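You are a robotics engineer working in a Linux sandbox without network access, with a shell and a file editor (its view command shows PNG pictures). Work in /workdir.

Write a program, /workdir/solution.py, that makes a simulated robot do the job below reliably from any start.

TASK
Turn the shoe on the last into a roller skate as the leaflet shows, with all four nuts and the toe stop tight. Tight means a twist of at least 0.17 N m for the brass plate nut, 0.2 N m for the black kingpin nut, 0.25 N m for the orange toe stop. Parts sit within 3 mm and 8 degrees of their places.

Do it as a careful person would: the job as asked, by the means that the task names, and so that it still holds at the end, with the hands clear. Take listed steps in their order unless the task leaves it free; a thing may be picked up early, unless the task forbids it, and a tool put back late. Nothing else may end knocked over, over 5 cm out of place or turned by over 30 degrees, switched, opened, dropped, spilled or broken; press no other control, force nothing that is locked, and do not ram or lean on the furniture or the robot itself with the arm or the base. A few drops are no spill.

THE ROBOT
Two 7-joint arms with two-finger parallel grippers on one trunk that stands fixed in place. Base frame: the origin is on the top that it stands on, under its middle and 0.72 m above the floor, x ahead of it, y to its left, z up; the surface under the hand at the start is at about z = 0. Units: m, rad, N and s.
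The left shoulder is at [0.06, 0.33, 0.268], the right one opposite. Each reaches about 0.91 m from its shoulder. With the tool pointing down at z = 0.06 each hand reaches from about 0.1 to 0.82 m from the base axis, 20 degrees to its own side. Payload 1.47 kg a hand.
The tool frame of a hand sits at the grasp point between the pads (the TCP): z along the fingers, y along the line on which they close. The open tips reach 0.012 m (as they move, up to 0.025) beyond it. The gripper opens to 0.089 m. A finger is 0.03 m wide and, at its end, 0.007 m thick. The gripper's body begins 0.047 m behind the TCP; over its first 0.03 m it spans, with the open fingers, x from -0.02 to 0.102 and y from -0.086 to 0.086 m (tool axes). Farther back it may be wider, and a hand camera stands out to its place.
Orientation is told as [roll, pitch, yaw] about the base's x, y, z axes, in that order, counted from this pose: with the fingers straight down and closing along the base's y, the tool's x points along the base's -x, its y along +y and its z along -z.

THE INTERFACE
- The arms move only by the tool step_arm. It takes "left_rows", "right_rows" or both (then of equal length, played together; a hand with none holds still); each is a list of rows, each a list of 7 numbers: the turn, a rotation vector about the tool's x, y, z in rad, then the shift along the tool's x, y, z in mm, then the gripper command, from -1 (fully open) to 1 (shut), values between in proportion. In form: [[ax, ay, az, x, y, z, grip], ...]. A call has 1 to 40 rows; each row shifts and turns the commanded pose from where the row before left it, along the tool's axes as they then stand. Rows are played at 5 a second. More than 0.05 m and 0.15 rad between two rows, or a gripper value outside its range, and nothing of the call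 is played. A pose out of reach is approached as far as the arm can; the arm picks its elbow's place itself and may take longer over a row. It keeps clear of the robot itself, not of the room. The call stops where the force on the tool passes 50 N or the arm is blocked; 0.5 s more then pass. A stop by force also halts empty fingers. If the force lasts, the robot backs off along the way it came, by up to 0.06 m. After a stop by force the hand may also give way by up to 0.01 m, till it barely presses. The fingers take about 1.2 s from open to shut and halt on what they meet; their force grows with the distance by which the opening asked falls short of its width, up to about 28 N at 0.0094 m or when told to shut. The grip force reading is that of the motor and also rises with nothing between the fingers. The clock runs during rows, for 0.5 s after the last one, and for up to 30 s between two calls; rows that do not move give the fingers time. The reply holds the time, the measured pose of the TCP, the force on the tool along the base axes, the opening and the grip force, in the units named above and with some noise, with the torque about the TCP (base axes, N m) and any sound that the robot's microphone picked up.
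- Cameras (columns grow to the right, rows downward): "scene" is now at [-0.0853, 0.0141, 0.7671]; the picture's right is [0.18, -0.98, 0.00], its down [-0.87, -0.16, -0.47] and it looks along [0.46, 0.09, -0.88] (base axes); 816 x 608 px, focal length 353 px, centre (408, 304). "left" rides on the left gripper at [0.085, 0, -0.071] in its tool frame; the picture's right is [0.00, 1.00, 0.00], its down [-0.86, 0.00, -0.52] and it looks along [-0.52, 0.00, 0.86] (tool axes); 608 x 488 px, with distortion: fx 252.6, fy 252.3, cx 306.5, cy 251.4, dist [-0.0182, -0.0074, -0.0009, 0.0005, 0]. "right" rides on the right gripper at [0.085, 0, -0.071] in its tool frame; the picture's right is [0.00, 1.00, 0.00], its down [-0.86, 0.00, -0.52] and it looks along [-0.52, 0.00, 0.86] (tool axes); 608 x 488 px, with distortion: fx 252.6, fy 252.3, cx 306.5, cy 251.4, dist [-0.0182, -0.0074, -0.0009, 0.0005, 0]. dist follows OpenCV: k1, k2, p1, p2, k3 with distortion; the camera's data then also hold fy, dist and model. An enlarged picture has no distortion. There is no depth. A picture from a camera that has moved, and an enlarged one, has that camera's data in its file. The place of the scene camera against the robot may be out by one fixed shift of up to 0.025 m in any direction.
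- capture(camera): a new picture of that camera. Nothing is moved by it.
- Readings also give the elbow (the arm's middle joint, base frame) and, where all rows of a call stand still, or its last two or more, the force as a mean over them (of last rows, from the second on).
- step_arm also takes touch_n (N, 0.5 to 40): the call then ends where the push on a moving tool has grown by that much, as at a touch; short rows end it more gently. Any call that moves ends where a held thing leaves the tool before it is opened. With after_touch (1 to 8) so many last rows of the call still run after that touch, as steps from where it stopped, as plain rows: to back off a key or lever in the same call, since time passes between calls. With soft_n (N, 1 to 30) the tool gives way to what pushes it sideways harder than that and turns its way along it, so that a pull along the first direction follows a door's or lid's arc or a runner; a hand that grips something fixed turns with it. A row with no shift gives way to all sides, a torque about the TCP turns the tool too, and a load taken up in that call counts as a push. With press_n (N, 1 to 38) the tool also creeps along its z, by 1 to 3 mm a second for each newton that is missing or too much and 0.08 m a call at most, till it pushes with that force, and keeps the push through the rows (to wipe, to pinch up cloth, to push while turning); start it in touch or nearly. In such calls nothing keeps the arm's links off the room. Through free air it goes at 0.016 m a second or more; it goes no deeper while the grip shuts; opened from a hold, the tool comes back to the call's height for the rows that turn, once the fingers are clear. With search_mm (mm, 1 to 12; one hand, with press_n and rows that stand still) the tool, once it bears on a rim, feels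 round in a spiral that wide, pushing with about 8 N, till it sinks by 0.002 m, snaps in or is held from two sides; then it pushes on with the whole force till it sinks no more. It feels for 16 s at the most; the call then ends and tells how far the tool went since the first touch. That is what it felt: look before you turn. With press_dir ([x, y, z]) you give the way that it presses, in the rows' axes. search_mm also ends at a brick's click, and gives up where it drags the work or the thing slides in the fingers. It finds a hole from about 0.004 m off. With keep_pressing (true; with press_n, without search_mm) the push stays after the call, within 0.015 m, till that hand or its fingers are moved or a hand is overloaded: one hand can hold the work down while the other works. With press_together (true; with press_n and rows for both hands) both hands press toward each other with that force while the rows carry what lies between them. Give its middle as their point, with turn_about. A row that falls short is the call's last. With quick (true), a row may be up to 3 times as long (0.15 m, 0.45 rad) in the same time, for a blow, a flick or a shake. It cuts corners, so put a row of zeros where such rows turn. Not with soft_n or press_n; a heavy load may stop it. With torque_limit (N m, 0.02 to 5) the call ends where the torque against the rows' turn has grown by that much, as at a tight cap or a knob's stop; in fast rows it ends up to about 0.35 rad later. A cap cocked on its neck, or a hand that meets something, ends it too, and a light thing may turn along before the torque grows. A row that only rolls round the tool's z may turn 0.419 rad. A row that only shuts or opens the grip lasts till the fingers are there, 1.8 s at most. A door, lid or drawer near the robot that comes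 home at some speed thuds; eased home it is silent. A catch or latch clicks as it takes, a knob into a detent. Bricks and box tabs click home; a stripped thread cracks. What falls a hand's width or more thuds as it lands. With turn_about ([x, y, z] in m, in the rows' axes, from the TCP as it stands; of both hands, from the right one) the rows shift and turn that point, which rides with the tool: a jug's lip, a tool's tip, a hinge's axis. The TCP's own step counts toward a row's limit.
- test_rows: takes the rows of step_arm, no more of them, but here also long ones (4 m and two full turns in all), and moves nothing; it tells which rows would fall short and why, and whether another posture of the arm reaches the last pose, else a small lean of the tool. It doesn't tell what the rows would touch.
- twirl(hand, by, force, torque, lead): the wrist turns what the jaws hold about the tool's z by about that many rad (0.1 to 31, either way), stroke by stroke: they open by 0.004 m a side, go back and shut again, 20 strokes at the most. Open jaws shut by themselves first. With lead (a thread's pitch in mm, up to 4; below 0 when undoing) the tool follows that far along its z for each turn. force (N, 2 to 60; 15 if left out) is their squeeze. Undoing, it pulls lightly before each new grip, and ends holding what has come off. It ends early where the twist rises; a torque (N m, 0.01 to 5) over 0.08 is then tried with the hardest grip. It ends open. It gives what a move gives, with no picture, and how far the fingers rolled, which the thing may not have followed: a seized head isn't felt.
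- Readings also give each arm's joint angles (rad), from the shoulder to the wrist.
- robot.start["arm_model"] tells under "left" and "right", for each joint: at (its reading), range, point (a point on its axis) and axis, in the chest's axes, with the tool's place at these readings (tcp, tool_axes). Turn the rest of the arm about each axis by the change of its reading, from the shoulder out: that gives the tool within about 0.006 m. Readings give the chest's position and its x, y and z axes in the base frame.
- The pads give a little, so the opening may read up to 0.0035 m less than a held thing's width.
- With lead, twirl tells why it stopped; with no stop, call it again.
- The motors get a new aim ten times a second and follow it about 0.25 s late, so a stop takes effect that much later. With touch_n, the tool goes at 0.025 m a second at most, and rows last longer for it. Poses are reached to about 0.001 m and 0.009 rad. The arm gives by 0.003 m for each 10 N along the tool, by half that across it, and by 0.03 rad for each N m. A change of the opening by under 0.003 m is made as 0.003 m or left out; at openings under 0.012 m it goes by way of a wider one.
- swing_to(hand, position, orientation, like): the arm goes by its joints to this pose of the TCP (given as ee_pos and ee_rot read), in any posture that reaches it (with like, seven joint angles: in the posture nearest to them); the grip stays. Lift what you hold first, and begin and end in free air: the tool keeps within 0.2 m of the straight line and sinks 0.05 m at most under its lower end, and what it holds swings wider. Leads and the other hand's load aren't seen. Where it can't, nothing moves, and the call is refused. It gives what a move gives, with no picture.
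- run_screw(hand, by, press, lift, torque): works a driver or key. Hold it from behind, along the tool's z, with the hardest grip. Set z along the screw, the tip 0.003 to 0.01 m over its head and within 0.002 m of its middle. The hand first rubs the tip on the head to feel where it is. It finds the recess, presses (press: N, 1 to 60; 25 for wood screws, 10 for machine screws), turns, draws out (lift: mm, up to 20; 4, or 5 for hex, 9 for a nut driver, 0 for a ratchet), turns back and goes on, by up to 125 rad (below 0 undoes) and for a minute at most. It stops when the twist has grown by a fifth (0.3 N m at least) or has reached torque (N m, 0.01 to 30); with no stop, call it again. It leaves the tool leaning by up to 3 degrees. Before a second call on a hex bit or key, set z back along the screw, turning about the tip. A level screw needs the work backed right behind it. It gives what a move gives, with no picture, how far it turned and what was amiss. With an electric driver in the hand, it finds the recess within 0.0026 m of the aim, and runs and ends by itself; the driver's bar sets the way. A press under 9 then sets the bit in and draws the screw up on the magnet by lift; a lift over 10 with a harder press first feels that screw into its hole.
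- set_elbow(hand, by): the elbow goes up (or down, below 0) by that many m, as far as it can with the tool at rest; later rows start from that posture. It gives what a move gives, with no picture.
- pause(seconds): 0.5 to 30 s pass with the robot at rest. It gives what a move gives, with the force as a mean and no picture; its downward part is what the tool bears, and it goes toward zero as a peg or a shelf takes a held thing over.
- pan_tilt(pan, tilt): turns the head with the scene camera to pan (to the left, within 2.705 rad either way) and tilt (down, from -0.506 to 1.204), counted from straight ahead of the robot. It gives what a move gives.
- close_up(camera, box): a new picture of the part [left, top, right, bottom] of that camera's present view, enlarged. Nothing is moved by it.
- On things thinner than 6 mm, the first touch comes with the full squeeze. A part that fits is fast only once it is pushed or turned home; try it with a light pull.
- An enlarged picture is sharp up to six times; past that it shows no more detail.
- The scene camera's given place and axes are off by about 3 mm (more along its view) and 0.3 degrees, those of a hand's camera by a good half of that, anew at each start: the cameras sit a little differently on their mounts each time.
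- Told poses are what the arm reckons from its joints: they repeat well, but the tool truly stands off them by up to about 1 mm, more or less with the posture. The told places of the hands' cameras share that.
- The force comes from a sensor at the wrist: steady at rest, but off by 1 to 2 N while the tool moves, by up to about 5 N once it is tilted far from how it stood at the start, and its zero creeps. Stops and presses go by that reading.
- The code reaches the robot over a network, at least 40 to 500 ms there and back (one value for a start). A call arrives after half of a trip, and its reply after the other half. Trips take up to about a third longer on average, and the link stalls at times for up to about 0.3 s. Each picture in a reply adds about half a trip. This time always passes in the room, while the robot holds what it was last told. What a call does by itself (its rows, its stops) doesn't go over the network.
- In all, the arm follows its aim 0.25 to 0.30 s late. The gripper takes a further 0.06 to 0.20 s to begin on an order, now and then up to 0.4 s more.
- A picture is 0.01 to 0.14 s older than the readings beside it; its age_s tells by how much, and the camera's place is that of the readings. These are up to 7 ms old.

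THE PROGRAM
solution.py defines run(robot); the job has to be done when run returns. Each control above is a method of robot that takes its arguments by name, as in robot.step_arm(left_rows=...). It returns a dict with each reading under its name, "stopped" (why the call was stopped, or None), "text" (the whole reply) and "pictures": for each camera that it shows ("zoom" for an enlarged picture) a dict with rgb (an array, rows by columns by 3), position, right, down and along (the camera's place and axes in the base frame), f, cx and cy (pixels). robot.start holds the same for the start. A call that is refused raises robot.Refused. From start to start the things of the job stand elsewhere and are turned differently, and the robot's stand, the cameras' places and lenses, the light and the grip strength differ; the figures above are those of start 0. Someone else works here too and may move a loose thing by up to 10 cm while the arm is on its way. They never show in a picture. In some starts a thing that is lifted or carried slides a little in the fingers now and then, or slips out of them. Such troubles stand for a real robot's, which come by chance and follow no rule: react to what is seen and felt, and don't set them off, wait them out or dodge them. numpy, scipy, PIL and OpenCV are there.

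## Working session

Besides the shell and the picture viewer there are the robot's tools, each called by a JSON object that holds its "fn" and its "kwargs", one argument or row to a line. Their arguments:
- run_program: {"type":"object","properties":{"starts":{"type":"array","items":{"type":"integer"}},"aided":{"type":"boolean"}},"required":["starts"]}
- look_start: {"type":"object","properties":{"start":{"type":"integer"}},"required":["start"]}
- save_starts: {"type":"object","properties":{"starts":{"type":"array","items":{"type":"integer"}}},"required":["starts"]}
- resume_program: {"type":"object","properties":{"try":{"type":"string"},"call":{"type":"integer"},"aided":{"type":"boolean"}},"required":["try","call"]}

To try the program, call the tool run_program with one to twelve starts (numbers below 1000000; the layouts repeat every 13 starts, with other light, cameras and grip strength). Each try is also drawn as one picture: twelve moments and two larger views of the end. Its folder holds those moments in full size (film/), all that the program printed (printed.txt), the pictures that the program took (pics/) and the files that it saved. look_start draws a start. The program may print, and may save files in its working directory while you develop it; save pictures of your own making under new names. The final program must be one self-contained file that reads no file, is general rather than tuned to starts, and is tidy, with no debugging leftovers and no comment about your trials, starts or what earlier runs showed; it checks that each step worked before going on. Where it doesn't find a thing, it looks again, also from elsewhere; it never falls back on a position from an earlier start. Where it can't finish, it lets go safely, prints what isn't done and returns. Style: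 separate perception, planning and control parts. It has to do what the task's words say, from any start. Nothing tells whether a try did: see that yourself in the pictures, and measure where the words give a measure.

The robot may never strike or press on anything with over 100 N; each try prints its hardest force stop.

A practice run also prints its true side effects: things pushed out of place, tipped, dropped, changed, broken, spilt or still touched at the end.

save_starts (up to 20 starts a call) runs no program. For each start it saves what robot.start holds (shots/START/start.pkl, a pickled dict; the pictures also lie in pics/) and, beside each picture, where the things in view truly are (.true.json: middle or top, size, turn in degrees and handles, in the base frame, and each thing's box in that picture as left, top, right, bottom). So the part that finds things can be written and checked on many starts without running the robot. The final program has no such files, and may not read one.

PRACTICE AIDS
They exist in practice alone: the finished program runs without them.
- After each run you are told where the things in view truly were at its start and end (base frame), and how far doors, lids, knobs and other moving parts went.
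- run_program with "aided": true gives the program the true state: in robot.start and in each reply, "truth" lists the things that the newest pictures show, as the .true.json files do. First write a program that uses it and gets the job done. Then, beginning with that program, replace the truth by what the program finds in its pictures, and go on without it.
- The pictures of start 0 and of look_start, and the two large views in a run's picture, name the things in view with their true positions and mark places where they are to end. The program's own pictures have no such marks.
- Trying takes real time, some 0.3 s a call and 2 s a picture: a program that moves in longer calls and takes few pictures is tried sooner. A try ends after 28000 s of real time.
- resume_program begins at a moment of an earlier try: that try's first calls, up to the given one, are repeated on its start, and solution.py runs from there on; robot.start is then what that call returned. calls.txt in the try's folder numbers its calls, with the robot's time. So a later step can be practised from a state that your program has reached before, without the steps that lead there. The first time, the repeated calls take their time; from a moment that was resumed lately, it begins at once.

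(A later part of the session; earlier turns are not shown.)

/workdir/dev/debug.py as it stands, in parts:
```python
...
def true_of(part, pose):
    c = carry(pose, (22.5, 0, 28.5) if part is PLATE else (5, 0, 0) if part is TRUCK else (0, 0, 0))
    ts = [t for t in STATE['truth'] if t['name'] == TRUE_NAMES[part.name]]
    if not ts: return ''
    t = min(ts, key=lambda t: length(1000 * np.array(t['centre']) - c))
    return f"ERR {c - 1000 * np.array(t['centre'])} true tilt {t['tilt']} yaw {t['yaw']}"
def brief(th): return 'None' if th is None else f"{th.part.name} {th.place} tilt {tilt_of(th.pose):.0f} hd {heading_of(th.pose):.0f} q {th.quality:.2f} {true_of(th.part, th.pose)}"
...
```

{"fn": "run_program", "kwargs": {
  "starts": [13,14,15,16,17,18,19,20,21,22,24,25],
  "aided": true
}}

```text
start 13: the program ran to its end; ended at 264 s after 187 calls; force stops 0; side effects: none; picture: runs/024_start13/film.png
truly, at the start (base frame, m): blue skate plate middle [0.412, 0.053, 0.049], turned 90.0 degrees; red truck cushion middle [0.221, 0.477, 0.012], turned -29.0 degrees; skate truck middle [0.369, -0.18, 0.035], turned 179.0 degrees; white truck cushion middle [0.347, 0.223, 0.017], turned -102.0 degrees; cushion retainer middle [0.287, 0.369, 0.021], turned 90.0 degrees; red truck cushion middle [0.346, 0.457, 0.017], turned 14.0 degrees; skate truck middle [0.438, -0.351, 0.033], turned -87.0 degrees; white truck cushion middle [0.36, 0.132, 0.017], turned -119.0 degrees; cushion retainer middle [0.287, 0.431, 0.021], turned 90.0 degrees; green toe spacer middle [0.454, -0.178, 0.016], turned 37.0 degrees; brass plate nut middle [0.221, 0.366, 0.017], turned -152.0 degrees; black kingpin nut middle [0.285, 0.313, 0.017], turned -151.0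 degrees; brass plate nut middle [0.175, 0.22, 0.017], turned -104.0 degrees; black kingpin nut middle [0.28, 0.228, 0.017], turned -38.0 degrees; orange toe stop middle [0.24, -0.265, 0.027], turned 165.0 degrees; skate shoe middle [0.267, 0.05, 0.09], turned 90.0 degrees
truly, at the end (base frame, m): blue skate plate middle [0.267, 0.057, 0.179], turned 90.0 degrees; red truck cushion middle [0.221, 0.477, 0.012], turned -29.0 degrees; skate truck middle [0.369, -0.18, 0.035], turned 179.0 degrees; white truck cushion middle [0.347, 0.223, 0.017], turned -102.0 degrees; cushion retainer middle [0.287, 0.369, 0.021], turned 90.0 degrees; red truck cushion middle [0.346, 0.457, 0.017], turned 14.0 degrees; skate truck middle [0.438, -0.351, 0.033], turned -87.0 degrees; white truck cushion middle [0.36, 0.132, 0.017], turned -119.0 degrees; cushion retainer middle [0.287, 0.431, 0.021], turned 90.0 degrees; green toe spacer middle [0.454, -0.178, 0.016], turned 37.0 degrees; brass plate nut middle [0.221, 0.366, 0.017], turned -152.0 degrees; black kingpin nut middle [0.285, 0.313, 0.017], turned -151.0 degrees; brass plate nut middle [0.175, 0.22, 0.017], turned -104.0 degrees; black kingpin nut middle [0.28, 0.228, 0.017], turned -38.0 degrees; orange toe stop middle [0.24, -0.265, 0.027], turned 165.0 degrees
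196 plate: the plate left the fingers
end 263.5 cpu 117

start 14: the program ran to its end; ended at 232 s after 121 calls; force stops 0; side effects: none; picture: runs/024_start14/film.png
truly, at the start (base frame, m): blue skate plate middle [0.412, 0.053, 0.049], turned 90.0 degrees; red truck cushion middle [0.332, 0.435, 0.017], turned -45.0 degrees; skate truck middle [0.201, -0.2, 0.035], turned 10.0 degrees; white truck cushion middle [0.474, 0.014, 0.012], turned -125.0 degrees; cushion retainer middle [0.287, 0.369, 0.021], turned 90.0 degrees; red truck cushion middle [0.477, 0.36, 0.011], turned 82.0 degrees; skate truck middle [0.269, -0.357, 0.038], turned -65.0 degrees; white truck cushion middle [0.181, 0.292, 0.017], turned 139.0 degrees; cushion retainer middle [0.287, 0.431, 0.021], turned 90.0 degrees; green toe spacer middle [0.455, -0.201, 0.016], turned 135.0 degrees; brass plate nut middle [0.36, 0.18, 0.017], turned -64.0 degrees; black kingpin nut middle [0.474, 0.238, 0.013], turned 90.0 degrees; brass plate nut middle [0.364, 0.297, 0.017], turned -96.0 degrees; black kingpin nut middle [0.18, 0.238, 0.017], turned -19.0 degrees; orange toe stop middle [0.388, -0.34, 0.027], turned -66.0 degrees; skate shoe middle [0.267, 0.05, 0.09], turned 90.0 degrees
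truly, at the end (base frame, m): blue skate plate middle [0.268, 0.058, 0.179], turned 90.0 degrees; red truck cushion middle [0.332, 0.435, 0.017], turned -45.0 degrees; skate truck middle [0.201, -0.2, 0.035], turned 10.0 degrees; white truck cushion middle [0.474, 0.014, 0.012], turned -125.0 degrees; cushion retainer middle [0.287, 0.369, 0.021], turned 90.0 degrees; red truck cushion middle [0.477, 0.36, 0.011], turned 82.0 degrees; skate truck middle [0.269, -0.357, 0.038], turned -65.0 degrees; white truck cushion middle [0.181, 0.292, 0.017], turned 139.0 degrees; cushion retainer middle [0.287, 0.431, 0.021], turned 90.0 degrees; green toe spacer middle [0.455, -0.201, 0.016], turned 135.0 degrees; brass plate nut middle [0.36, 0.18, 0.017], turned -64.0 degrees; black kingpin nut middle [0.474, 0.238, 0.013], turned 90.0 degrees; brass plate nut middle [0.364, 0.297, 0.017], turned -96.0 degrees; black kingpin nut middle [0.18, 0.238, 0.017], turned -19.0 degrees; orange toe stop middle [0.388, -0.34, 0.027], turned -66.0 degrees
151 plate: the plate left the fingers
end 232.2 cpu 79

start 15: the program ran to its end; ended at 194 s after 119 calls; force stops 0; side effects: none; picture: runs/024_start15/film.png
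truly, at the start (base frame, m): blue skate plate middle [0.412, 0.053, 0.049], turned 90.0 degrees; red truck cushion middle [0.203, 0.292, 0.017], turned 139.0 degrees; skate truck middle [0.272, -0.181, 0.038], turned 90.0 degrees; white truck cushion middle [0.459, 0.281, 0.017], turned 137.0 degrees; cushion retainer middle [0.287, 0.369, 0.021], turned 90.0 degrees; red truck cushion middle [0.24, 0.396, 0.017], turned 64.0 degrees; skate truck middle [0.298, -0.359, 0.034], turned 91.0 degrees; white truck cushion middle [0.332, 0.369, 0.017], turned 19.0 degrees; cushion retainer middle [0.287, 0.431, 0.021], turned 90.0 degrees; green toe spacer middle [0.184, -0.127, 0.016], turned 84.0 degrees; brass plate nut middle [0.364, 0.484, 0.01], turned 179.0 degrees; black kingpin nut middle [0.385, 0.23, 0.017], turned 37.0 degrees; brass plate nut middle [0.431, 0.406, 0.017], turned -152.0 degrees; black kingpin nut middle [0.442, 0.349, 0.017], turned -121.0 degrees; orange toe stop middle [0.42, -0.362, 0.027], turned -30.0 degrees; skate shoe middle [0.267, 0.05, 0.09], turned 90.0 degrees
truly, at the end (base frame, m): blue skate plate middle [0.267, 0.057, 0.179], turned 90.0 degrees; red truck cushion middle [0.203, 0.292, 0.017], turned 139.0 degrees; skate truck middle [0.272, -0.181, 0.038], turned 90.0 degrees; white truck cushion middle [0.459, 0.281, 0.017], turned 137.0 degrees; cushion retainer middle [0.287, 0.369, 0.021], turned 90.0 degrees; red truck cushion middle [0.24, 0.396, 0.017], turned 64.0 degrees; skate truck middle [0.298, -0.359, 0.034], turned 91.0 degrees; white truck cushion middle [0.332, 0.369, 0.017], turned 19.0 degrees; cushion retainer middle [0.287, 0.431, 0.021], turned 90.0 degrees; green toe spacer middle [0.184,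 -0.127, 0.016], turned 84.0 degrees; brass plate nut middle [0.364, 0.484, 0.01], turned 179.0 degrees; black kingpin nut middle [0.385, 0.23, 0.017], turned 37.0 degrees; brass plate nut middle [0.431, 0.406, 0.017], turned -152.0 degrees; black kingpin nut middle [0.442, 0.349, 0.017], turned -121.0 degrees; orange toe stop middle [0.42, -0.362, 0.027], turned -30.0 degrees
118 plate: the plate left the fingers
end 193.5 cpu 77

start 16: the program ran to its end; ended at 303 s after 164 calls; force stops 0; side effects: none; picture: runs/024_start16/film.png
truly, at the start (base frame, m): blue skate plate middle [0.412, 0.053, 0.049], turned 90.0 degrees; red truck cushion middle [0.231, 0.384, 0.017], turned 168.0 degrees; skate truck middle [0.314, -0.264, 0.035], turned 11.0 degrees; white truck cushion middle [0.415, 0.449, 0.017], turned -154.0 degrees; cushion retainer middle [0.287, 0.369, 0.021], turned 90.0 degrees; red truck cushion middle [0.464, 0.175, 0.017], turned -41.0 degrees; skate truck middle [0.222, -0.313, 0.035], turned 174.0 degrees; white truck cushion middle [0.434, 0.226, 0.017], turned -105.0 degrees; cushion retainer middle [0.287, 0.431, 0.021], turned 90.0 degrees; green toe spacer middle [0.211, -0.216, 0.016], turned -35.0 degrees; brass plate nut middle [0.36, 0.347, 0.017], turned 76.0 degrees; black kingpin nut middle [0.176, 0.311, 0.017], turned -5.0 degrees; brass plate nut middle [0.463, -0.033, 0.017], turned -171.0 degrees; black kingpin nut middle [0.402, 0.372, 0.017], turned -161.0 degrees; orange toe stop middle [0.296, -0.156, 0.027], turned 86.0 degrees; skate shoe middle [0.267, 0.05, 0.09], turned 90.0 degrees
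truly, at the end (base frame, m): blue skate plate middle [0.268, 0.057, 0.179], turned 90.0 degrees; red truck cushion middle [0.231, 0.384, 0.017], turned 168.0 degrees; skate truck middle [0.314, -0.264, 0.035], turned 11.0 degrees; white truck cushion middle [0.415, 0.449, 0.017], turned -154.0 degrees; cushion retainer middle [0.287, 0.369, 0.021], turned 90.0 degrees; red truck cushion middle [0.464, 0.175, 0.017], turned -41.0 degrees; skate truck middle [0.222, -0.313, 0.035], turned 174.0 degrees; white truck cushion middle [0.434, 0.226, 0.017], turned -105.0 degrees; cushion retainer middle [0.287, 0.431, 0.021], turned 90.0 degrees; green toe spacer middle [0.211, -0.216, 0.016], turned -35.0 degrees; brass plate nut middle [0.36, 0.347, 0.017], turned 76.0 degrees; black kingpin nut middle [0.176, 0.311, 0.017], turned -5.0 degrees; brass plate nut middle [0.463, -0.033, 0.017], turned -171.0 degrees; black kingpin nut middle [0.402, 0.372, 0.017], turned -161.0 degrees; orange toe stop middle [0.296, -0.156, 0.027], turned 86.0 degrees
127 plate: the plate left the fingers
188 plate: the plate left the fingers
end 303.0 cpu 115

start 17: the program ran to its end; ended at 192 s after 108 calls; force stops 0; side effects: none; picture: runs/024_start17/film.png
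truly, at the start (base frame, m): blue skate plate middle [0.412, 0.053, 0.049], turned 90.0 degrees; red truck cushion middle [0.364, 0.195, 0.017], turned -160.0 degrees; skate truck middle [0.205, -0.18, 0.035], turned 139.0 degrees; white truck cushion middle [0.331, 0.3, 0.017], turned -46.0 degrees; cushion retainer middle [0.287, 0.369, 0.021], turned 90.0 degrees; red truck cushion middle [0.463, 0.16, 0.017], turned -174.0 degrees; skate truck middle [0.335, -0.381, 0.031], turned 117.0 degrees; white truck cushion middle [0.213, 0.251, 0.017], turned 51.0 degrees; cushion retainer middle [0.287, 0.431, 0.021], turned 90.0 degrees; green toe spacer middle [0.303, -0.241, 0.016], turned 133.0 degrees; brass plate nut middle [0.183, 0.322, 0.017], turned 24.0 degrees; black kingpin nut middle [0.373, 0.401, 0.017], turned 7.0 degrees; brass plate nut middle [0.228, 0.307, 0.017], turned 118.0 degrees; black kingpin nut middle [0.396, 0.468, 0.017], turned -110.0 degrees; orange toe stop middle [0.442, -0.287, 0.027], turned 62.0 degrees; skate shoe middle [0.267, 0.05, 0.09], turned 90.0 degrees
truly, at the end (base frame, m): blue skate plate middle [0.268, 0.057, 0.179], turned 90.0 degrees; red truck cushion middle [0.36, 0.195, 0.017], turned -163.0 degrees; skate truck middle [0.205, -0.18, 0.035], turned 139.0 degrees; white truck cushion middle [0.331, 0.3, 0.017], turned -46.0 degrees; cushion retainer middle [0.287, 0.369, 0.021], turned 90.0 degrees; red truck cushion middle [0.463, 0.16, 0.017], turned -174.0 degrees; skate truck middle [0.335, -0.381, 0.031], turned 117.0 degrees; white truck cushion middle [0.213, 0.251, 0.017], turned 51.0 degrees; cushion retainer middle [0.287, 0.431, 0.021], turned 90.0 degrees; green toe spacer middle [0.303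, -0.241, 0.016], turned 133.0 degrees; brass plate nut middle [0.183, 0.322, 0.017], turned 24.0 degrees; black kingpin nut middle [0.373, 0.401, 0.017], turned 7.0 degrees; brass plate nut middle [0.228, 0.307, 0.017], turned 118.0 degrees; black kingpin nut middle [0.396, 0.468, 0.017], turned -110.0 degrees; orange toe stop middle [0.442, -0.287, 0.027], turned 62.0 degrees
128 plate: the plate left the fingers
end 192.2 cpu 60

start 18: the program ran to its end; ended at 628 s after 302 calls; force stops 0; side effects: none; picture: runs/024_start18/film.png
truly, at the start (base frame, m): blue skate plate middle [0.412, 0.053, 0.049], turned 90.0 degrees; red truck cushion middle [0.484, 0.393, 0.011], turned 85.0 degrees; skate truck middle [0.258, -0.171, 0.035], turned -45.0 degrees; white truck cushion middle [0.175, 0.102, 0.017], turned -7.0 degrees; cushion retainer middle [0.287, 0.369, 0.021], turned 90.0 degrees; red truck cushion middle [0.235, 0.478, 0.012], turned -112.0 degrees; skate truck middle [0.355, -0.399, 0.025], turned 92.0 degrees; white truck cushion middle [0.371, 0.258, 0.017], turned -6.0 degrees; cushion retainer middle [0.287, 0.431, 0.021], turned 90.0 degrees; green toe spacer middle [0.378, -0.154, 0.016], turned 128.0 degrees; brass plate nut middle [0.477, 0.074, 0.011], turned -100.0 degrees; black kingpin nut middle [0.264, 0.319, 0.017], turned 77.0 degrees; brass plate nut middle [0.426, 0.456, 0.017], turned 7.0 degrees; black kingpin nut middle [0.431, 0.228, 0.017], turned 18.0 degrees; orange toe stop middle [0.215, -0.321, 0.027], turned 149.0 degrees; skate shoe middle [0.267, 0.05, 0.09], turned 90.0 degrees
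truly, at the end (base frame, m): blue skate plate middle [0.265, -0.336, 0.023], turned -111.0 degrees; red truck cushion middle [0.484, 0.393, 0.011], turned 85.0 degrees; skate truck middle [0.258, -0.171, 0.035], turned -45.0 degrees; white truck cushion middle [0.175, 0.102, 0.017], turned -7.0 degrees; cushion retainer middle [0.287, 0.369, 0.021], turned 90.0 degrees; red truck cushion middle [0.235, 0.478, 0.012], turned -112.0 degrees; skate truck middle [0.355, -0.399, 0.025], turned 92.0 degrees; white truck cushion middle [0.371, 0.258, 0.017], turned -6.0 degrees; cushion retainer middle [0.287, 0.431, 0.021], turned 90.0 degrees; green toe spacer middle [0.378, -0.154, 0.016], turned 128.0 degrees; brass plate nut middle [0.477, 0.075, 0.011], turned -99.0 degrees; black kingpin nut middle [0.264, 0.319, 0.017], turned 77.0 degrees; brass plate nut middle [0.426, 0.456, 0.017], turned 7.0 degrees; black kingpin nut middle [0.431, 0.228, 0.017], turned 18.0 degrees; orange toe stop middle [0.214, -0.321, 0.027], turned 148.0 degrees
142 plate: the plate left the fingers
274 plate: the plate left the fingers
402 plate: the plate left the fingers
535 plate: the plate left the fingers
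t', 2700): raise TimeoutError('dev time limit')
                                              ^^^^^^^^^^^^^^^^^^^^^^^^^^^^^^^^^^^^
TimeoutError: dev time limit

end 627.5 cpu 292

start 19: the program ran to its end; ended at 625 s after 605 calls; force stops 0; side effects: none; picture: runs/024_start19/film.png
truly, at the start (base frame, m): blue skate plate middle [0.412, 0.053, 0.049], turned 90.0 degrees; red truck cushion middle [0.385, 0.422, 0.017], turned -156.0 degrees; skate truck middle [0.272, -0.181, 0.038], turned 90.0 degrees; white truck cushion middle [0.458, 0.289, 0.017], turned -169.0 degrees; cushion retainer middle [0.287, 0.369, 0.021], turned 90.0 degrees; red truck cushion middle [0.367, 0.153, 0.017], turned 177.0 degrees; skate truck middle [0.257, -0.403, 0.027], turned 106.0 degrees; white truck cushion middle [0.294, 0.236, 0.017], turned 63.0 degrees; cushion retainer middle [0.287, 0.431, 0.021], turned 90.0 degrees; green toe spacer middle [0.452, -0.336, 0.016], turned 87.0 degrees; brass plate nut middle [0.384, 0.292, 0.017], turned -60.0 degrees; black kingpin nut middle [0.196, 0.361, 0.017], turned -107.0 degrees; brass plate nut middle [0.428, 0.391, 0.017], turned 164.0 degrees; black kingpin nut middle [0.2, 0.46, 0.017], turned 94.0 degrees; orange toe stop middle [0.388, -0.346, 0.027], turned 109.0 degrees; skate shoe middle [0.267, 0.05, 0.09], turned 90.0 degrees
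truly, at the end (base frame, m): blue skate plate middle [0.326, -0.146, 0.036], turned 52.0 degrees; red truck cushion middle [0.385, 0.422, 0.017], turned -156.0 degrees; skate truck middle [0.272, -0.181, 0.038], turned 89.0 degrees; white truck cushion middle [0.458, 0.289, 0.017], turned -169.0 degrees; cushion retainer middle [0.287, 0.369, 0.021], turned 90.0 degrees; red truck cushion middle [0.367, 0.153, 0.017], turned 177.0 degrees; skate truck middle [0.257, -0.403, 0.027], turned 106.0 degrees; white truck cushion middle [0.294, 0.236, 0.017], turned 63.0 degrees; cushion retainer middle [0.287, 0.431, 0.021], turned 90.0 degrees; green toe spacer middle [0.452, -0.336, 0.016], turned 87.0 degrees; brass plate nut middle [0.384, 0.292, 0.017], turned -60.0 degrees; black kingpin nut middle [0.196, 0.361, 0.017], turned -107.0 degrees; brass plate nut middle [0.428, 0.391, 0.017], turned 164.0 degrees; black kingpin nut middle [0.2, 0.46, 0.017], turned 94.0 degrees; orange toe stop middle [0.388, -0.346, 0.027], turned 109.0 degrees; skate shoe middle [0.267, 0.05, 0.09], turned 90.0 degrees
117 plate: the plate left the fingers
199 plate: the fingers met something on their way to the plate
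240 plate: the fingers met something on their way to the plate
t', 2700): raise TimeoutError('dev time limit')
                                              ^^^^^^^^^^^^^^^^^^^^^^^^^^^^^^^^^^^^
TimeoutError: dev time limit

end 624.9 cpu 332

start 20: the program ran to its end; ended at 185 s after 113 calls; force stops 0; side effects: none; picture: runs/024_start20/film.png
truly, at the start (base frame, m): blue skate plate middle [0.412, 0.053, 0.049], turned 90.0 degrees; red truck cushion middle [0.407, 0.468, 0.017], turned 80.0 degrees; skate truck middle [0.23, -0.335, 0.036], turned -93.0 degrees; white truck cushion middle [0.403, 0.27, 0.017], turned -134.0 degrees; cushion retainer middle [0.287, 0.369, 0.021], turned 90.0 degrees; red truck cushion middle [0.241, 0.434, 0.017], turned 77.0 degrees; skate truck middle [0.4, -0.377, 0.032], turned 112.0 degrees; white truck cushion middle [0.198, 0.277, 0.017], turned 29.0 degrees; cushion retainer middle [0.287, 0.431, 0.021], turned 90.0 degrees; green toe spacer middle [0.308, -0.141, 0.016], turned 101.0 degrees; brass plate nut middle [0.456, 0.18, 0.017], turned 92.0 degrees; black kingpin nut middle [0.458, 0.413, 0.017], turned -122.0 degrees; brass plate nut middle [0.172, 0.195, 0.017], turned -104.0 degrees; black kingpin nut middle [0.315, 0.266, 0.017], turned -126.0 degrees; orange toe stop middle [0.381, -0.236, 0.027], turned 118.0 degrees; skate shoe middle [0.267, 0.05, 0.09], turned 90.0 degrees
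truly, at the end (base frame, m): blue skate plate middle [0.267, 0.056, 0.179], turned 90.0 degrees; red truck cushion middle [0.407, 0.468, 0.017], turned 80.0 degrees; skate truck middle [0.23, -0.335, 0.036], turned -93.0 degrees; white truck cushion middle [0.403, 0.27, 0.017], turned -134.0 degrees; cushion retainer middle [0.287, 0.369, 0.021], turned 90.0 degrees; red truck cushion middle [0.241, 0.434, 0.017], turned 77.0 degrees; skate truck middle [0.4, -0.377, 0.032], turned 112.0 degrees; white truck cushion middle [0.198, 0.277, 0.017], turned 29.0 degrees; cushion retainer middle [0.287, 0.431, 0.021], turned 90.0 degrees; green toe spacer middle [0.308, -0.141, 0.016], turned 101.0 degrees; brass plate nut middle [0.456, 0.18, 0.017], turned 92.0 degrees; black kingpin nut middle [0.458, 0.413, 0.017], turned -122.0 degrees; brass plate nut middle [0.172, 0.195, 0.017], turned -104.0 degrees; black kingpin nut middle [0.315, 0.266, 0.017], turned -126.0 degrees; orange toe stop middle [0.381, -0.236, 0.027], turned 118.0 degrees
120 plate: the plate left the fingers
end 185.3 cpu 71

start 21: the program ran to its end; ended at 622 s after 568 calls; force stops 0; side effects: none; picture: runs/024_start21/film.png
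truly, at the start (base frame, m): blue skate plate middle [0.412, 0.053, 0.049], turned 90.0 degrees; red truck cushion middle [0.173, -0.043, 0.017], turned 35.0 degrees; skate truck middle [0.327, -0.143, 0.035], turned -105.0 degrees; white truck cushion middle [0.262, 0.304, 0.017], turned 14.0 degrees; cushion retainer middle [0.287, 0.369, 0.021], turned 90.0 degrees; red truck cushion middle [0.248, 0.397, 0.017], turned 76.0 degrees; skate truck middle [0.379, -0.32, 0.035], turned -27.0 degrees; white truck cushion middle [0.222, 0.468, 0.017], turned -151.0 degrees; cushion retainer middle [0.287, 0.431, 0.021], turned 90.0 degrees; green toe spacer middle [0.279, -0.269, 0.016], turned -135.0 degrees; brass plate nut middle [0.451, 0.386, 0.017], turned -73.0 degrees; black kingpin nut middle [0.177, 0.261, 0.017], turned 26.0 degrees; brass plate nut middle [0.176, 0.154, 0.017], turned 12.0 degrees; black kingpin nut middle [0.478, 0.209, 0.012], turned -90.0 degrees; orange toe stop middle [0.241, -0.436, 0.016], turned 135.0 degrees; skate shoe middle [0.267, 0.05, 0.09], turned 90.0 degrees
truly, at the end (base frame, m): blue skate plate middle [0.323, -0.139, 0.071], turned 80.0 degrees; red truck cushion middle [0.173, -0.043, 0.017], turned 35.0 degrees; skate truck middle [0.325, -0.15, 0.037], turned -106.0 degrees; white truck cushion middle [0.262, 0.304, 0.017], turned 14.0 degrees; cushion retainer middle [0.287, 0.369, 0.021], turned 90.0 degrees; red truck cushion middle [0.248, 0.397, 0.017], turned 76.0 degrees; skate truck middle [0.379, -0.32, 0.035], turned -27.0 degrees; white truck cushion middle [0.222, 0.468, 0.017], turned -151.0 degrees; cushion retainer middle [0.287, 0.431, 0.021], turned 90.0 degrees; green toe spacer middle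 [0.279, -0.269, 0.016], turned -135.0 degrees; brass plate nut middle [0.451, 0.386, 0.017], turned -73.0 degrees; black kingpin nut middle [0.177, 0.261, 0.017], turned 26.0 degrees; brass plate nut middle [0.176, 0.154, 0.017], turned 12.0 degrees; black kingpin nut middle [0.478, 0.209, 0.012], turned -90.0 degrees; orange toe stop middle [0.241, -0.436, 0.016], turned 135.0 degrees; skate shoe middle [0.267, 0.05, 0.09], turned 90.0 degrees
122 plate: the plate left the fingers
185 plate: the fingers met something on their way to the plate
236 plate: the fingers met something on their way to the plate
t', 2700): raise TimeoutError('dev time limit')
                                              ^^^^^^^^^^^^^^^^^^^^^^^^^^^^^^^^^^^^
TimeoutError: dev time limit

end 622.3 cpu 290

start 22: the program ran to its end; ended at 621 s after 561 calls; force stops 0; side effects: none; picture: runs/024_start22/film.png
truly, at the start (base frame, m): blue skate plate middle [0.412, 0.053, 0.049], turned 90.0 degrees; red truck cushion middle [0.337, 0.432, 0.017], turned 79.0 degrees; skate truck middle [0.207, -0.207, 0.035], turned -133.0 degrees; white truck cushion middle [0.461, 0.31, 0.017], turned -166.0 degrees; cushion retainer middle [0.287, 0.369, 0.021], turned 90.0 degrees; red truck cushion middle [0.284, 0.305, 0.017], turned -31.0 degrees; skate truck middle [0.316, -0.332, 0.035], turned 1.0 degrees; white truck cushion middle [0.182, 0.231, 0.017], turned -22.0 degrees; cushion retainer middle [0.287, 0.431, 0.021], turned 90.0 degrees; green toe spacer middle [0.241, -0.321, 0.016], turned -156.0 degrees; brass plate nut middle [0.304, 0.232, 0.017], turned 35.0 degrees; black kingpin nut middle [0.211, 0.421, 0.017], turned 61.0 degrees; brass plate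 nut middle [0.477, 0.141, 0.011], turned -169.0 degrees; black kingpin nut middle [0.216, 0.302, 0.017], turned -97.0 degrees; orange toe stop middle [0.347, -0.161, 0.027], turned 90.0 degrees; skate shoe middle [0.267, 0.05, 0.09], turned 90.0 degrees
truly, at the end (base frame, m): blue skate plate middle [0.419, 0.043, 0.049], turned -99.0 degrees; red truck cushion middle [0.337, 0.432, 0.017], turned 79.0 degrees; skate truck middle [0.206, -0.206, 0.035], turned -133.0 degrees; white truck cushion middle [0.461, 0.31, 0.017], turned -166.0 degrees; cushion retainer middle [0.287, 0.369, 0.021], turned 90.0 degrees; red truck cushion middle [0.284, 0.305, 0.017], turned -31.0 degrees; skate truck middle [0.316, -0.332, 0.035], turned 1.0 degrees; white truck cushion middle [0.182, 0.231, 0.017], turned -22.0 degrees; cushion retainer middle [0.287, 0.431, 0.021], turned 90.0 degrees; green toe spacer middle [0.241, -0.321, 0.016], turned -156.0 degrees; brass plate nut middle [0.304, 0.232, 0.017], turned 35.0 degrees; black kingpin nut middle [0.211, 0.421, 0.017], turned 61.0 degrees; brass plate nut middle [0.477, 0.142, 0.011], turned -169.0 degrees; black kingpin nut middle [0.216, 0.302, 0.017], turned -97.0 degrees; orange toe stop middle [0.398, -0.217, 0.029], turned 64.0 degrees; skate shoe middle [0.267, 0.05, 0.09], turned 90.0 degrees
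123 plate: the plate left the fingers
204 plate: the plate is no longer where it was seen
264 plate: the plate is no longer where it was seen
t', 2700): raise TimeoutError('dev time limit')
                                              ^^^^^^^^^^^^^^^^^^^^^^^^^^^^^^^^^^^^
TimeoutError: dev time limit

end 620.6 cpu 320

start 24: the program ran to its end; ended at 243 s after 137 calls; force stops 0; side effects: none; picture: runs/024_start24/film.png
truly, at the start (base frame, m): blue skate plate middle [0.412, 0.003, 0.049], turned 90.0 degrees; red truck cushion middle [0.196, 0.307, 0.017], turned 35.0 degrees; skate truck middle [0.217, -0.189, 0.035], turned -88.0 degrees; white truck cushion middle [0.275, 0.438, 0.011], turned 0.0 degrees; cushion retainer middle [0.287, 0.319, 0.021], turned 90.0 degrees; red truck cushion middle [0.456, 0.272, 0.017], turned 19.0 degrees; skate truck middle [0.284, -0.284, 0.035], turned -75.0 degrees; white truck cushion middle [0.341, 0.192, 0.017], turned 145.0 degrees; cushion retainer middle [0.287, 0.381, 0.021], turned 90.0 degrees; green toe spacer middle [0.452, -0.367, 0.016], turned 43.0 degrees; brass plate nut middle [0.205, 0.246, 0.017], turned -174.0 degrees; black kingpin nut middle [0.353, 0.238, 0.017], turned 141.0 degrees; brass plate nut middle [0.195, 0.204, 0.017], turned 168.0 degrees; black kingpin nut middle [0.284, 0.188, 0.017], turned -131.0 degrees; orange toe stop middle [0.381, -0.419, 0.027], turned -99.0 degrees; skate shoe middle [0.267, 0.0, 0.09], turned 90.0 degrees
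truly, at the end (base frame, m): blue skate plate middle [0.267, 0.007, 0.179], turned 90.0 degrees; red truck cushion middle [0.196, 0.307, 0.017], turned 35.0 degrees; skate truck middle [0.217, -0.189, 0.035], turned -88.0 degrees; white truck cushion middle [0.275, 0.438, 0.011], turned 0.0 degrees; cushion retainer middle [0.287, 0.319, 0.021], turned 90.0 degrees; red truck cushion middle [0.456, 0.272, 0.017], turned 19.0 degrees; skate truck middle [0.284, -0.284, 0.035], turned -75.0 degrees; white truck cushion middle [0.341, 0.192, 0.017], turned 145.0 degrees; cushion retainer middle [0.287, 0.381, 0.021], turned 90.0 degrees; green toe spacer middle [0.452, -0.367, 0.016], turned 43.0 degrees; brass plate nut middle [0.205, 0.246, 0.017], turned -174.0 degrees; black kingpin nut middle [0.353, 0.238, 0.017], turned 141.0 degrees; brass plate nut middle [0.195, 0.204, 0.017], turned 168.0 degrees; black kingpin nut middle [0.284, 0.188, 0.017], turned -131.0 degrees; orange toe stop middle [0.381, -0.419, 0.027], turned -99.0 degrees
134 plate: the plate left the fingers
end 242.6 cpu 103

start 25: the program ran to its end; ended at 288 s after 204 calls; force stops 0; side effects: none; picture: runs/024_start25/film.png
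truly, at the start (base frame, m): blue skate plate middle [0.412, 0.053, 0.049], turned 90.0 degrees; red truck cushion middle [0.36, 0.029, 0.017], turned -32.0 degrees; skate truck middle [0.222, -0.208, 0.035], turned -125.0 degrees; white truck cushion middle [0.464, 0.433, 0.017], turned -76.0 degrees; cushion retainer middle [0.287, 0.369, 0.021], turned 90.0 degrees; red truck cushion middle [0.253, 0.248, 0.017], turned 138.0 degrees; skate truck middle [0.415, -0.395, 0.025], turned 90.0 degrees; white truck cushion middle [0.197, 0.323, 0.017], turned -169.0 degrees; cushion retainer middle [0.287, 0.431, 0.021], turned 90.0 degrees; green toe spacer middle [0.465, -0.089, 0.016], turned 48.0 degrees; brass plate nut middle [0.22, 0.443, 0.017], turned -48.0 degrees; black kingpin nut middle [0.35, 0.414, 0.017], turned -87.0 degrees; brass plate nut middle [0.371, 0.315, 0.017], turned -81.0 degrees; black kingpin nut middle [0.199, 0.236, 0.017], turned -132.0 degrees; orange toe stop middle [0.461, -0.261, 0.027], turned -93.0 degrees; skate shoe middle [0.267, 0.05, 0.09], turned 90.0 degrees
truly, at the end (base frame, m): blue skate plate middle [0.267, 0.057, 0.179], turned 90.0 degrees; red truck cushion middle [0.36, 0.029, 0.017], turned -32.0 degrees; skate truck middle [0.222, -0.208, 0.035], turned -125.0 degrees; white truck cushion middle [0.464, 0.433, 0.017], turned -76.0 degrees; cushion retainer middle [0.287, 0.369, 0.021], turned 90.0 degrees; red truck cushion middle [0.253, 0.248, 0.017], turned 138.0 degrees; skate truck middle [0.415, -0.395, 0.025], turned 90.0 degrees; white truck cushion middle [0.197, 0.323, 0.017], turned -169.0 degrees; cushion retainer middle [0.287, 0.431, 0.021], turned 90.0 degrees; green toe spacer middle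 [0.465, -0.089, 0.016], turned 48.0 degrees; brass plate nut middle [0.22, 0.443, 0.017], turned -48.0 degrees; black kingpin nut middle [0.35, 0.414, 0.017], turned -87.0 degrees; brass plate nut middle [0.371, 0.315, 0.017], turned -81.0 degrees; black kingpin nut middle [0.199, 0.236, 0.017], turned -132.0 degrees; orange toe stop middle [0.461, -0.261, 0.027], turned -93.0 degrees
220 plate: the plate left the fingers
end 288.1 cpu 127
```

```bash
cd /workdir; for n in 18 19 21 22; do echo == $n; awk '/FORCED DROP/{f=1} f' runs/024_start$n/log.txt | grep -E "##|best_grasp|-> plate|find_in_hand|STOP|search" | sed 's/cpu.*//; s/ true tilt/ tt/' | cut -c1-150 | head -32; done
```

```text
== 18
[80 139] ## FORCED DROP plate 0.98 2 [ 282.3 -124.3  292.8]
[82 142] ## plate: the plate left the fingers
[126 234] identify 1 at [ 245.5 -348.    20. ] x1 -> plate [ 263.  -301.1   32.2] tilt 108 hd -117 q 0.70 ERR [-0.1 -0.5  0.6] tt 108 yaw -117.0 
[128 234] search 15 known; missing [] 
[131 244] identify 1 at [ 263.  -301.1   32.2] x1 -> plate [ 262.7 -300.6   32.1] tilt 107 hd -117 q 0.38 ERR [-0.3  0.   0.7] tt 108 yaw -117.0 
[134 244] identify 1 at [ 262.7 -300.6   32.1] x1 -> plate [ 262.9 -300.2   32.6] tilt 107 hd -117 q 0.38 ERR [-0.1  0.3  1.3] tt 108 yaw -117.0 
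[134 244] best_grasp R plate c 14.9 at [ 268.2 -367.9   45.6] tilt 17 lean 90 held [-30.  -58.   22.5] op 20 
[134 244] best_grasp L plate c 16.3 at [ 284.9 -282.9   59.5] tilt 35 lean 90 held [ 7.1  3.  38. ] op 18 
[137 259] identify 1 at [ 262.9 -300.2   32.6] x2 -> plate [ 262.5 -300.7   32. ] tilt 108 hd -117 q 0.43 ERR [-0.5 -0.1  0.5] tt 108 yaw -117.0 
[137 259] best_grasp R plate c 14.7 at [ 267.7 -368.5   44.5] tilt 18 lean 90 held [-30.  -58.   22.5] op 20 
[144 274]   . step_ r 3  [ 267.7 -368.1  103.6] [  0. -17. 153.] F [ 0.1 -0.1 -0.3] Tz 0.01 w 0.0 j7 0.18 STOP 3 (right hand): the held thing left the
[144 274] ## plate: the plate left the fingers
[189 360] search 15 known; missing [] 
[192 372] identify 1 at [ 256.1 -302.8   25.5] x1 -> plate [ 254.8 -300.2   31.9] tilt 107 hd -116 q 0.38 ERR [0.1 0.6 0.3] tt 108 yaw -116.0 
[194 372] identify 1 at [ 254.8 -300.2   31.9] x1 -> plate [ 254.8 -300.2   32. ] tilt 107 hd -116 q 0.37 ERR [0.2 0.5 0.4] tt 108 yaw -116.0 
[194 372] best_grasp R plate c 14.9 at [ 260.7 -367.9   44.4] tilt 17 lean 90 held [-30.  -58.   22.5] op 20 
[194 372] best_grasp L plate c 17.6 at [ 276.4 -282.9   59.2] tilt 34 lean 90 held [ 7.1  3.  38. ] op 18 
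[197 387] identify 1 at [ 254.8 -300.2   32. ] x2 -> plate [ 254.7 -300.4   31.9] tilt 107 hd -116 q 0.47 ERR [0.  0.4 0.4] tt 108 yaw -116.0 
[197 387] best_grasp R plate c 14.7 at [ 260.6 -368.1   44.3] tilt 17 lean 90 held [-30.  -58.   22.5] op 20 
[204 402]   . step_ r 3  [ 260.8 -367.8  101.7] [ -0. -17. 154.] F [ 0.5 -0.3 -0.5] Tz 0.0 w 0.0 j7 0.16 STOP 3 (right hand): the held thing left the 
[204 402] ## plate: the plate left the fingers
[245 491] identify 1 at [ 245.5 -356.    20. ] x1 -> plate [ 254.9 -303.4   32.2] tilt 108 hd -113 q 0.65 ERR [0.2 0.3 0.6] tt 108 yaw -113.0 
[247 491] search 15 known; missing [] 
[252 506] identify 1 at [ 254.9 -303.4   32.2] x1 -> plate [ 254.8 -302.5   32.7] tilt 107 hd -113 q 0.37 ERR [0.2 1.1 1.4] tt 108 yaw -113.0 
[252 506] best_grasp R plate c 14.9 at [ 265.1 -369.6   45.7] tilt 17 lean 90 held [-30.  -58.   22.5] op 20 
[252 506] best_grasp L plate c 17.5 at [ 275.4 -283.6   59.6] tilt 35 lean 90 held [ 7.1  3.  38. ] op 18 
[255 520] identify 1 at [ 254.8 -302.5   32.7] x2 -> plate [ 254.4 -303.2   31.9] tilt 108 hd -113 q 0.45 ERR [-0.3  0.5  0.4] tt 108 yaw -113.0 
[255 520] best_grasp R plate c 14.7 at [ 264.6 -370.3   44.4] tilt 18 lean 90 held [-30.  -58.   22.5] op 20 
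[262 535]   . step_ r 3  [ 263.8 -370.   103.8] [ -0. -17. 157.] F [0.4 0.1 0. ] Tz 0.02 w 0.0 j7 0.13 STOP 3 (right hand): the held thing left the to
[262 535] ## plate: the plate left the fingers
    search(bench, [part])
  File "solution.py", line 1845, in search
== 19
[74 114] ## FORCED DROP plate 1.07 2 [280.7 -88.4 290.1]
[76 117] ## plate: the plate left the fingers
[100 159] search 14 known; missing ['truck'] 
[113 173] identify 1 at [ 295.5 -147.1   55.4] x1 -> plate [ 295.7 -147.    56.7] tilt 124 hd 52 q 0.49 ERR [-0.3 -0.3  0.3] tt 124 yaw 52.0 
[113 173] best_grasp R plate c 14.2 at [ 323.7 -145.1   78.3] tilt 37 lean 90 held [14.   3.  32.4] op 18 
[113 173] best_grasp L plate c 15.3 at [ 326.8 -140.5   76.5] tilt 44 lean 90 held [-10.9  -3.   35.7] op 18 
[116 189] identify 1 at [ 295.7 -147.    56.7] x2 -> plate [ 296.3 -147.    59.1] tilt 124 hd 53 q 0.43 ERR [ 0.2 -0.4  2.5] tt 124 yaw 52.0 
[116 189] best_grasp R plate c 14.0 at [ 324.4 -144.7   80.5] tilt 37 lean 90 held [14.   3.  32.4] op 18 
[120 198]   . step_ r 5 tou4 [ 328.  -145.6   85.8] [35. 12. 53.] F [-0.4 -0.4  2.7] Tz -0.1 w 17.7 j7 2.37 STOP 5 (right hand): touch; the 
[121 199] ## plate: the fingers met something on their way to the plate
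[137 209] identify 1 at [ 296.3 -147.    59.1] x1 -> plate [ 296.4 -147.1   56.7] tilt 124 hd 52 q 0.63 ERR [ 0.5 -0.5  0.4] tt 124 yaw 52.0 
[137 209] best_grasp R plate c 14.2 at [ 324.3 -145.    78.4] tilt 36 lean 90 held [-14.   -3.   32.4] op 18 
[137 209] best_grasp L plate c 15.3 at [ 327.3 -140.4   76.6] tilt 43 lean 90 held [-10.9  -3.   35.7] op 18 
[139 228] identify 1 at [ 296.4 -147.1   56.7] x2 -> plate [ 296.4 -146.4   57.9] tilt 123 hd 52 q 0.58 ERR [0.6 0.1 1.7] tt 124 yaw 52.0 
[139 228] best_grasp R plate c 14.0 at [ 324.2 -144.1   79.7] tilt 36 lean 90 held [-14.   -3.   32.4] op 18 
[143 238]   . step_ r 5 tou4 [ 328.5 -145.5   85.7] [ -34.  -12. -128.] F [-0.2 -1.3  2.8] Tz -0.15 w 17.7 j7 -0.78 STOP 5 (right hand): touch; the 
[144 240] ## plate: the fingers met something on their way to the plate
[597 604] search 14 known; missing ['plate', 'truck'] 
[601 612] identify 1 at [ 294.3 -147.3   53.8] x1 -> plate [ 295.4 -146.1   56.6] tilt 124 hd 52 q 0.50 ERR [-0.5  0.5  0.2] tt 124 yaw 52.0 
[601 612] best_grasp R plate c 14.2 at [ 323.4 -144.3   78.2] tilt 36 lean 90 held [14.   3.  32.4] op 18 
[601 612] best_grasp L plate c 15.3 at [ 326.5 -139.7   76.5] tilt 43 lean 90 held [-10.9  -3.   35.7] op 18 
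[603 620] identify 1 at [ 295.4 -146.1   56.6] x2 -> plate [ 295.4 -146.    58.2] tilt 124 hd 52 q 0.49 ERR [-0.6  0.4  1.7] tt 124 yaw 52.0 
[603 620] best_grasp R plate c 14.0 at [ 323.5 -143.9   79.7] tilt 36 lean 90 held [14.   3.  32.4] op 18 
== 21
[77 119] ## FORCED DROP plate 1.07 2 [ 281.3 -113.2  290.4]
[79 122] ## plate: the plate left the fingers
[86 132] identify 1 at [ 313.4 -159.    20. ] x1 -> plate [ 316.3 -163.2   39.4] tilt 7 hd 80 q 0.82 ERR [-1.5  1.1 -6.1] tt 8 yaw 80.0 
[99 132] search 15 known; missing ['truck'] 
[104 152] identify 1 at [ 316.3 -163.2   39.4] x1 -> plate [ 315.6 -164.7   40.7] tilt 8 hd 80 q 0.74 ERR [-2.3 -0.2 -5. ] tt 8 yaw 80.0 
[104 152] best_grasp R plate c 10.4 at [ 331.8 -102.2   84.6] tilt 14 lean 10 held [ 5.2 58.  52. ] op 20 
[104 152] best_grasp L plate c 10.8 at [ 331.8 -102.2   84.6] tilt 14 lean 10 held [ 5.2 58.  52. ] op 20 
[107 162] identify 1 at [ 315.6 -164.7   40.7] x2 -> plate [ 316.6 -165.7   45.6] tilt 8 hd 80 q 0.64 ERR [-1.2 -1.1 -0.2] tt 8 yaw 80.0 
[107 162] best_grasp R plate c 4.9 at [ 320.1 -148.9   68.1] tilt 8 lean 0 held [-14.    0.   24.6] op 52 
[111 173] identify 1 at [ 316.6 -165.7   45.6] x2 -> plate [ 317.  -165.6   46.5] tilt 8 hd 80 q 0.69 ERR [-1.  -0.9  0.7] tt 8 yaw 80.0 
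[111 173] best_grasp R plate c 2.0 at [ 320.4 -148.7   68.9] tilt 8 lean 0 held [-14.    0.   24.6] op 52 
[115 183]   . step_ r 6 tou4 [ 321.4 -146.5   85.8] [  -2.   -8. -100.] F [-0.5  0.6  1. ] Tz 0.01 w 51.9 j7 -0.67 STOP 2 (right hand): touch; the 
[116 185] ## plate: the fingers met something on their way to the plate
[133 198] identify 1 at [ 317.  -165.6   46.5] x1 -> plate [ 318.  -163.8   40.7] tilt 8 hd 80 q 0.82 ERR [ 0.   0.8 -5.1] tt 8 yaw 80.0 
[133 198] best_grasp R plate c 10.5 at [ 333.9 -101.2   84.5] tilt 13 lean 10 held [ 5.2 58.  52. ] op 20 
[133 198] best_grasp L plate c 10.8 at [ 333.9 -101.2   84.5] tilt 13 lean 10 held [ 5.2 58.  52. ] op 20 
[136 216] identify 1 at [ 318.  -163.8   40.7] x2 -> plate [ 317.3 -165.5   46.4] tilt 8 hd 80 q 0.70 ERR [-0.6 -0.8  0.5] tt 8 yaw 80.0 
[136 216] best_grasp R plate c 4.7 at [ 320.7 -148.6   68.8] tilt 8 lean 0 held [14.   0.  24.6] op 52 
[139 225] identify 1 at [ 317.3 -165.5   46.4] x2 -> plate [ 317.3 -165.2   46.3] tilt 8 hd 80 q 0.80 ERR [-0.8 -0.6  0.5] tt 8 yaw 80.0 
[139 225] best_grasp R plate c 2.0 at [ 320.6 -148.4   68.8] tilt 8 lean 0 held [14.   0.  24.6] op 52 
[142 234]   . step_ r 4 tou7 [ 321.  -146.    86.2] [ 1.  8. 80.] F [-0.4  0.6  1.1] Tz 0.01 w 51.9 j7 2.48 STOP 4 (right hand): touch; the 
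[143 236] ## plate: the fingers met something on their way to the plate
[445 517] identify 1 at [ 317.3 -165.2   46.3] x1 -> plate [ 321.8 -164.2   38.3] tilt 7 hd 80 q 0.67 ERR [ 3.5  0.3 -7.4] tt 8 yaw 80.0 
[556 597] search 15 known; missing ['plate', 'truck'] 
[563 606] identify 1 at [ 321.8 -164.2   38.3] x1 -> plate [ 318.4 -167.4   39.9] tilt 7 hd 80 q 0.87 ERR [ 0.2 -2.8 -5.8] tt 8 yaw 80.0 
[563 606] best_grasp R plate c 10.6 at [ 333.8 -104.8   84. ] tilt 13 lean 10 held [ 5.2 58.  52. ] op 20 
[563 606] best_grasp L plate c 10.8 at [ 333.8 -104.8   84. ] tilt 13 lean 10 held [ 5.2 58.  52. ] op 20 
[566 617] identify 1 at [ 318.4 -167.4   39.9] x2 -> plate [ 317.6 -165.9   46.6] tilt 8 hd 80 q 0.74 ERR [-0.6 -1.3  0.8] tt 8 yaw 80.0 
[566 617] best_grasp R plate c 10.3 at [ 333.1 -103.2   90.4] tilt 13 lean 10 held [ 5.2 58.  52. ] op 20 
== 22
[85 120] ## FORCED DROP plate 1.03 2 [ 279.6 -161.5  300.4]
[87 123] ## plate: the plate left the fingers
[94 133] identify 1 at [ 313.  -129.1   20. ] x1 -> plate [ 312.  -138.    33.9] tilt 103 hd 71 q 0.60 ERR [ 1.6 -3.6  5.1] tt 108 yaw 71.0 
[100 133] search 15 known; missing [] 
[109 152] identify 1 at [ 310.  -134.3   21.3] x1 -> plate [ 313.3 -133.8   36.1] tilt 103 hd 72 q 0.71 ERR [2.6 0.8 5.8] tt 108 yaw 71.0 
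[109 152] best_grasp R plate c 13.3 at [373.9 -92.3  43.6] tilt 43 lean 60 held [-26.   58.   37.5] op 20 
[109 152] best_grasp L plate c 14.6 at [ 327.9 -122.8   66.4] tilt 13 lean 90 held [14.   3.  32.4] op 18 
[112 166] identify 1 at [ 313.3 -133.8   36.1] x2 -> plate [ 311.8 -135.5   32. ] tilt 103 hd 71 q 0.50 ERR [ 1.3 -1.   2.4] tt 108 yaw 71.0 
[112 166] best_grasp R plate c 13.0 at [372.6 -94.7  41.3] tilt 43 lean 60 held [-26.   58.   37.5] op 20 
[127 200]   . step_ r 6 tou4 [413.4   7.1  77.5] [ 0. 35. -0.] F [ 0.1 -0.1 -2.3] Tz -0.03 w 7.4 j7 -2.66 STOP 6 (right hand): touch; the 
[133 204] identify 1 at [389.    6.9  20. ] x1 -> plate [358.2  55.1  24.4] tilt 3 hd -56 q 0.91 ERR [-0.8 -0.4 -0.7] tt 3 yaw -56.0 
[133 204] ## plate: the plate is no longer where it was seen
[141 226] identify 1 at [358.2  55.1  24.4] x1 -> plate [358.   54.2  25.3] tilt 3 hd -56 q 0.82 ERR [-0.8 -1.4  0. ] tt 3 yaw -56.0 
[141 226] best_grasp R plate c 9.4 at [393.5   6.2  75.9] tilt 3 lean 0 held [  0.  -58.   52.5] op 20 
[141 226] best_grasp L plate c 9.7 at [393.5   6.2  75.9] tilt 3 lean 0 held [  0.  -58.   52.5] op 20 
[143 233] identify 1 at [358.   54.2  25.3] x2 -> plate [357.7  54.7  25.5] tilt 3 hd -56 q 0.70 ERR [-1.1 -1.   0.2] tt 3 yaw -56.0 
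[143 233] best_grasp R plate c 9.2 at [393.1   6.5  76. ] tilt 3 lean 0 held [  0.  -58.   52.5] op 20 
[158 261]   . step_ r 6 tou4 [411.8   7.7  74.3] [   0.    0. -180.] F [ 0.   0.  -2.1] Tz 0.0 w 7.4 j7 0.78 STOP 6 (right hand): touch; the 
[164 264] ## plate: the plate is no longer where it was seen
[171 279] identify 1 at [415.   22.9  20. ] x1 -> plate [422.3  65.   21. ] tilt 0 hd -99 q 0.87 ERR [-0.4 -0.2  0.6] tt 0 yaw -99.0 
[181 292] identify 1 at [422.3  65.   21. ] x1 -> plate [421.3  64.8  21.1] tilt 0 hd -99 q 1.05 ERR [-1.3 -0.4  0.7] tt 0 yaw -99.0 
[184 298] identify 1 at [421.3  64.8  21.1] x1 -> plate [420.2  64.2  21.2] tilt 0 hd -99 q 1.01 ERR [-2.4 -0.9  0.8] tt 0 yaw -99.0 
[204 334] identify 1 at [420.2  64.2  21.2] x1 -> plate [422.4  65.   21.1] tilt 0 hd -99 q 0.81 ERR [-0.1 -0.2  0.7] tt 0 yaw -99.0 
[230 369] identify 1 at [422.4  65.   21.1] x1 -> plate [421.4  64.5  21.2] tilt 0 hd -99 q 0.90 ERR [-1.2 -0.7  0.8] tt 0 yaw -99.0 
[337 473] identify 1 at [421.4  64.5  21.2] x1 -> plate [422.2  64.8  21.1] tilt 0 hd -99 q 0.79 ERR [-0.4 -0.4  0.7] tt 0 yaw -99.0 
    search(bench, [part])
  File "solution.py", line 1846, in search
```

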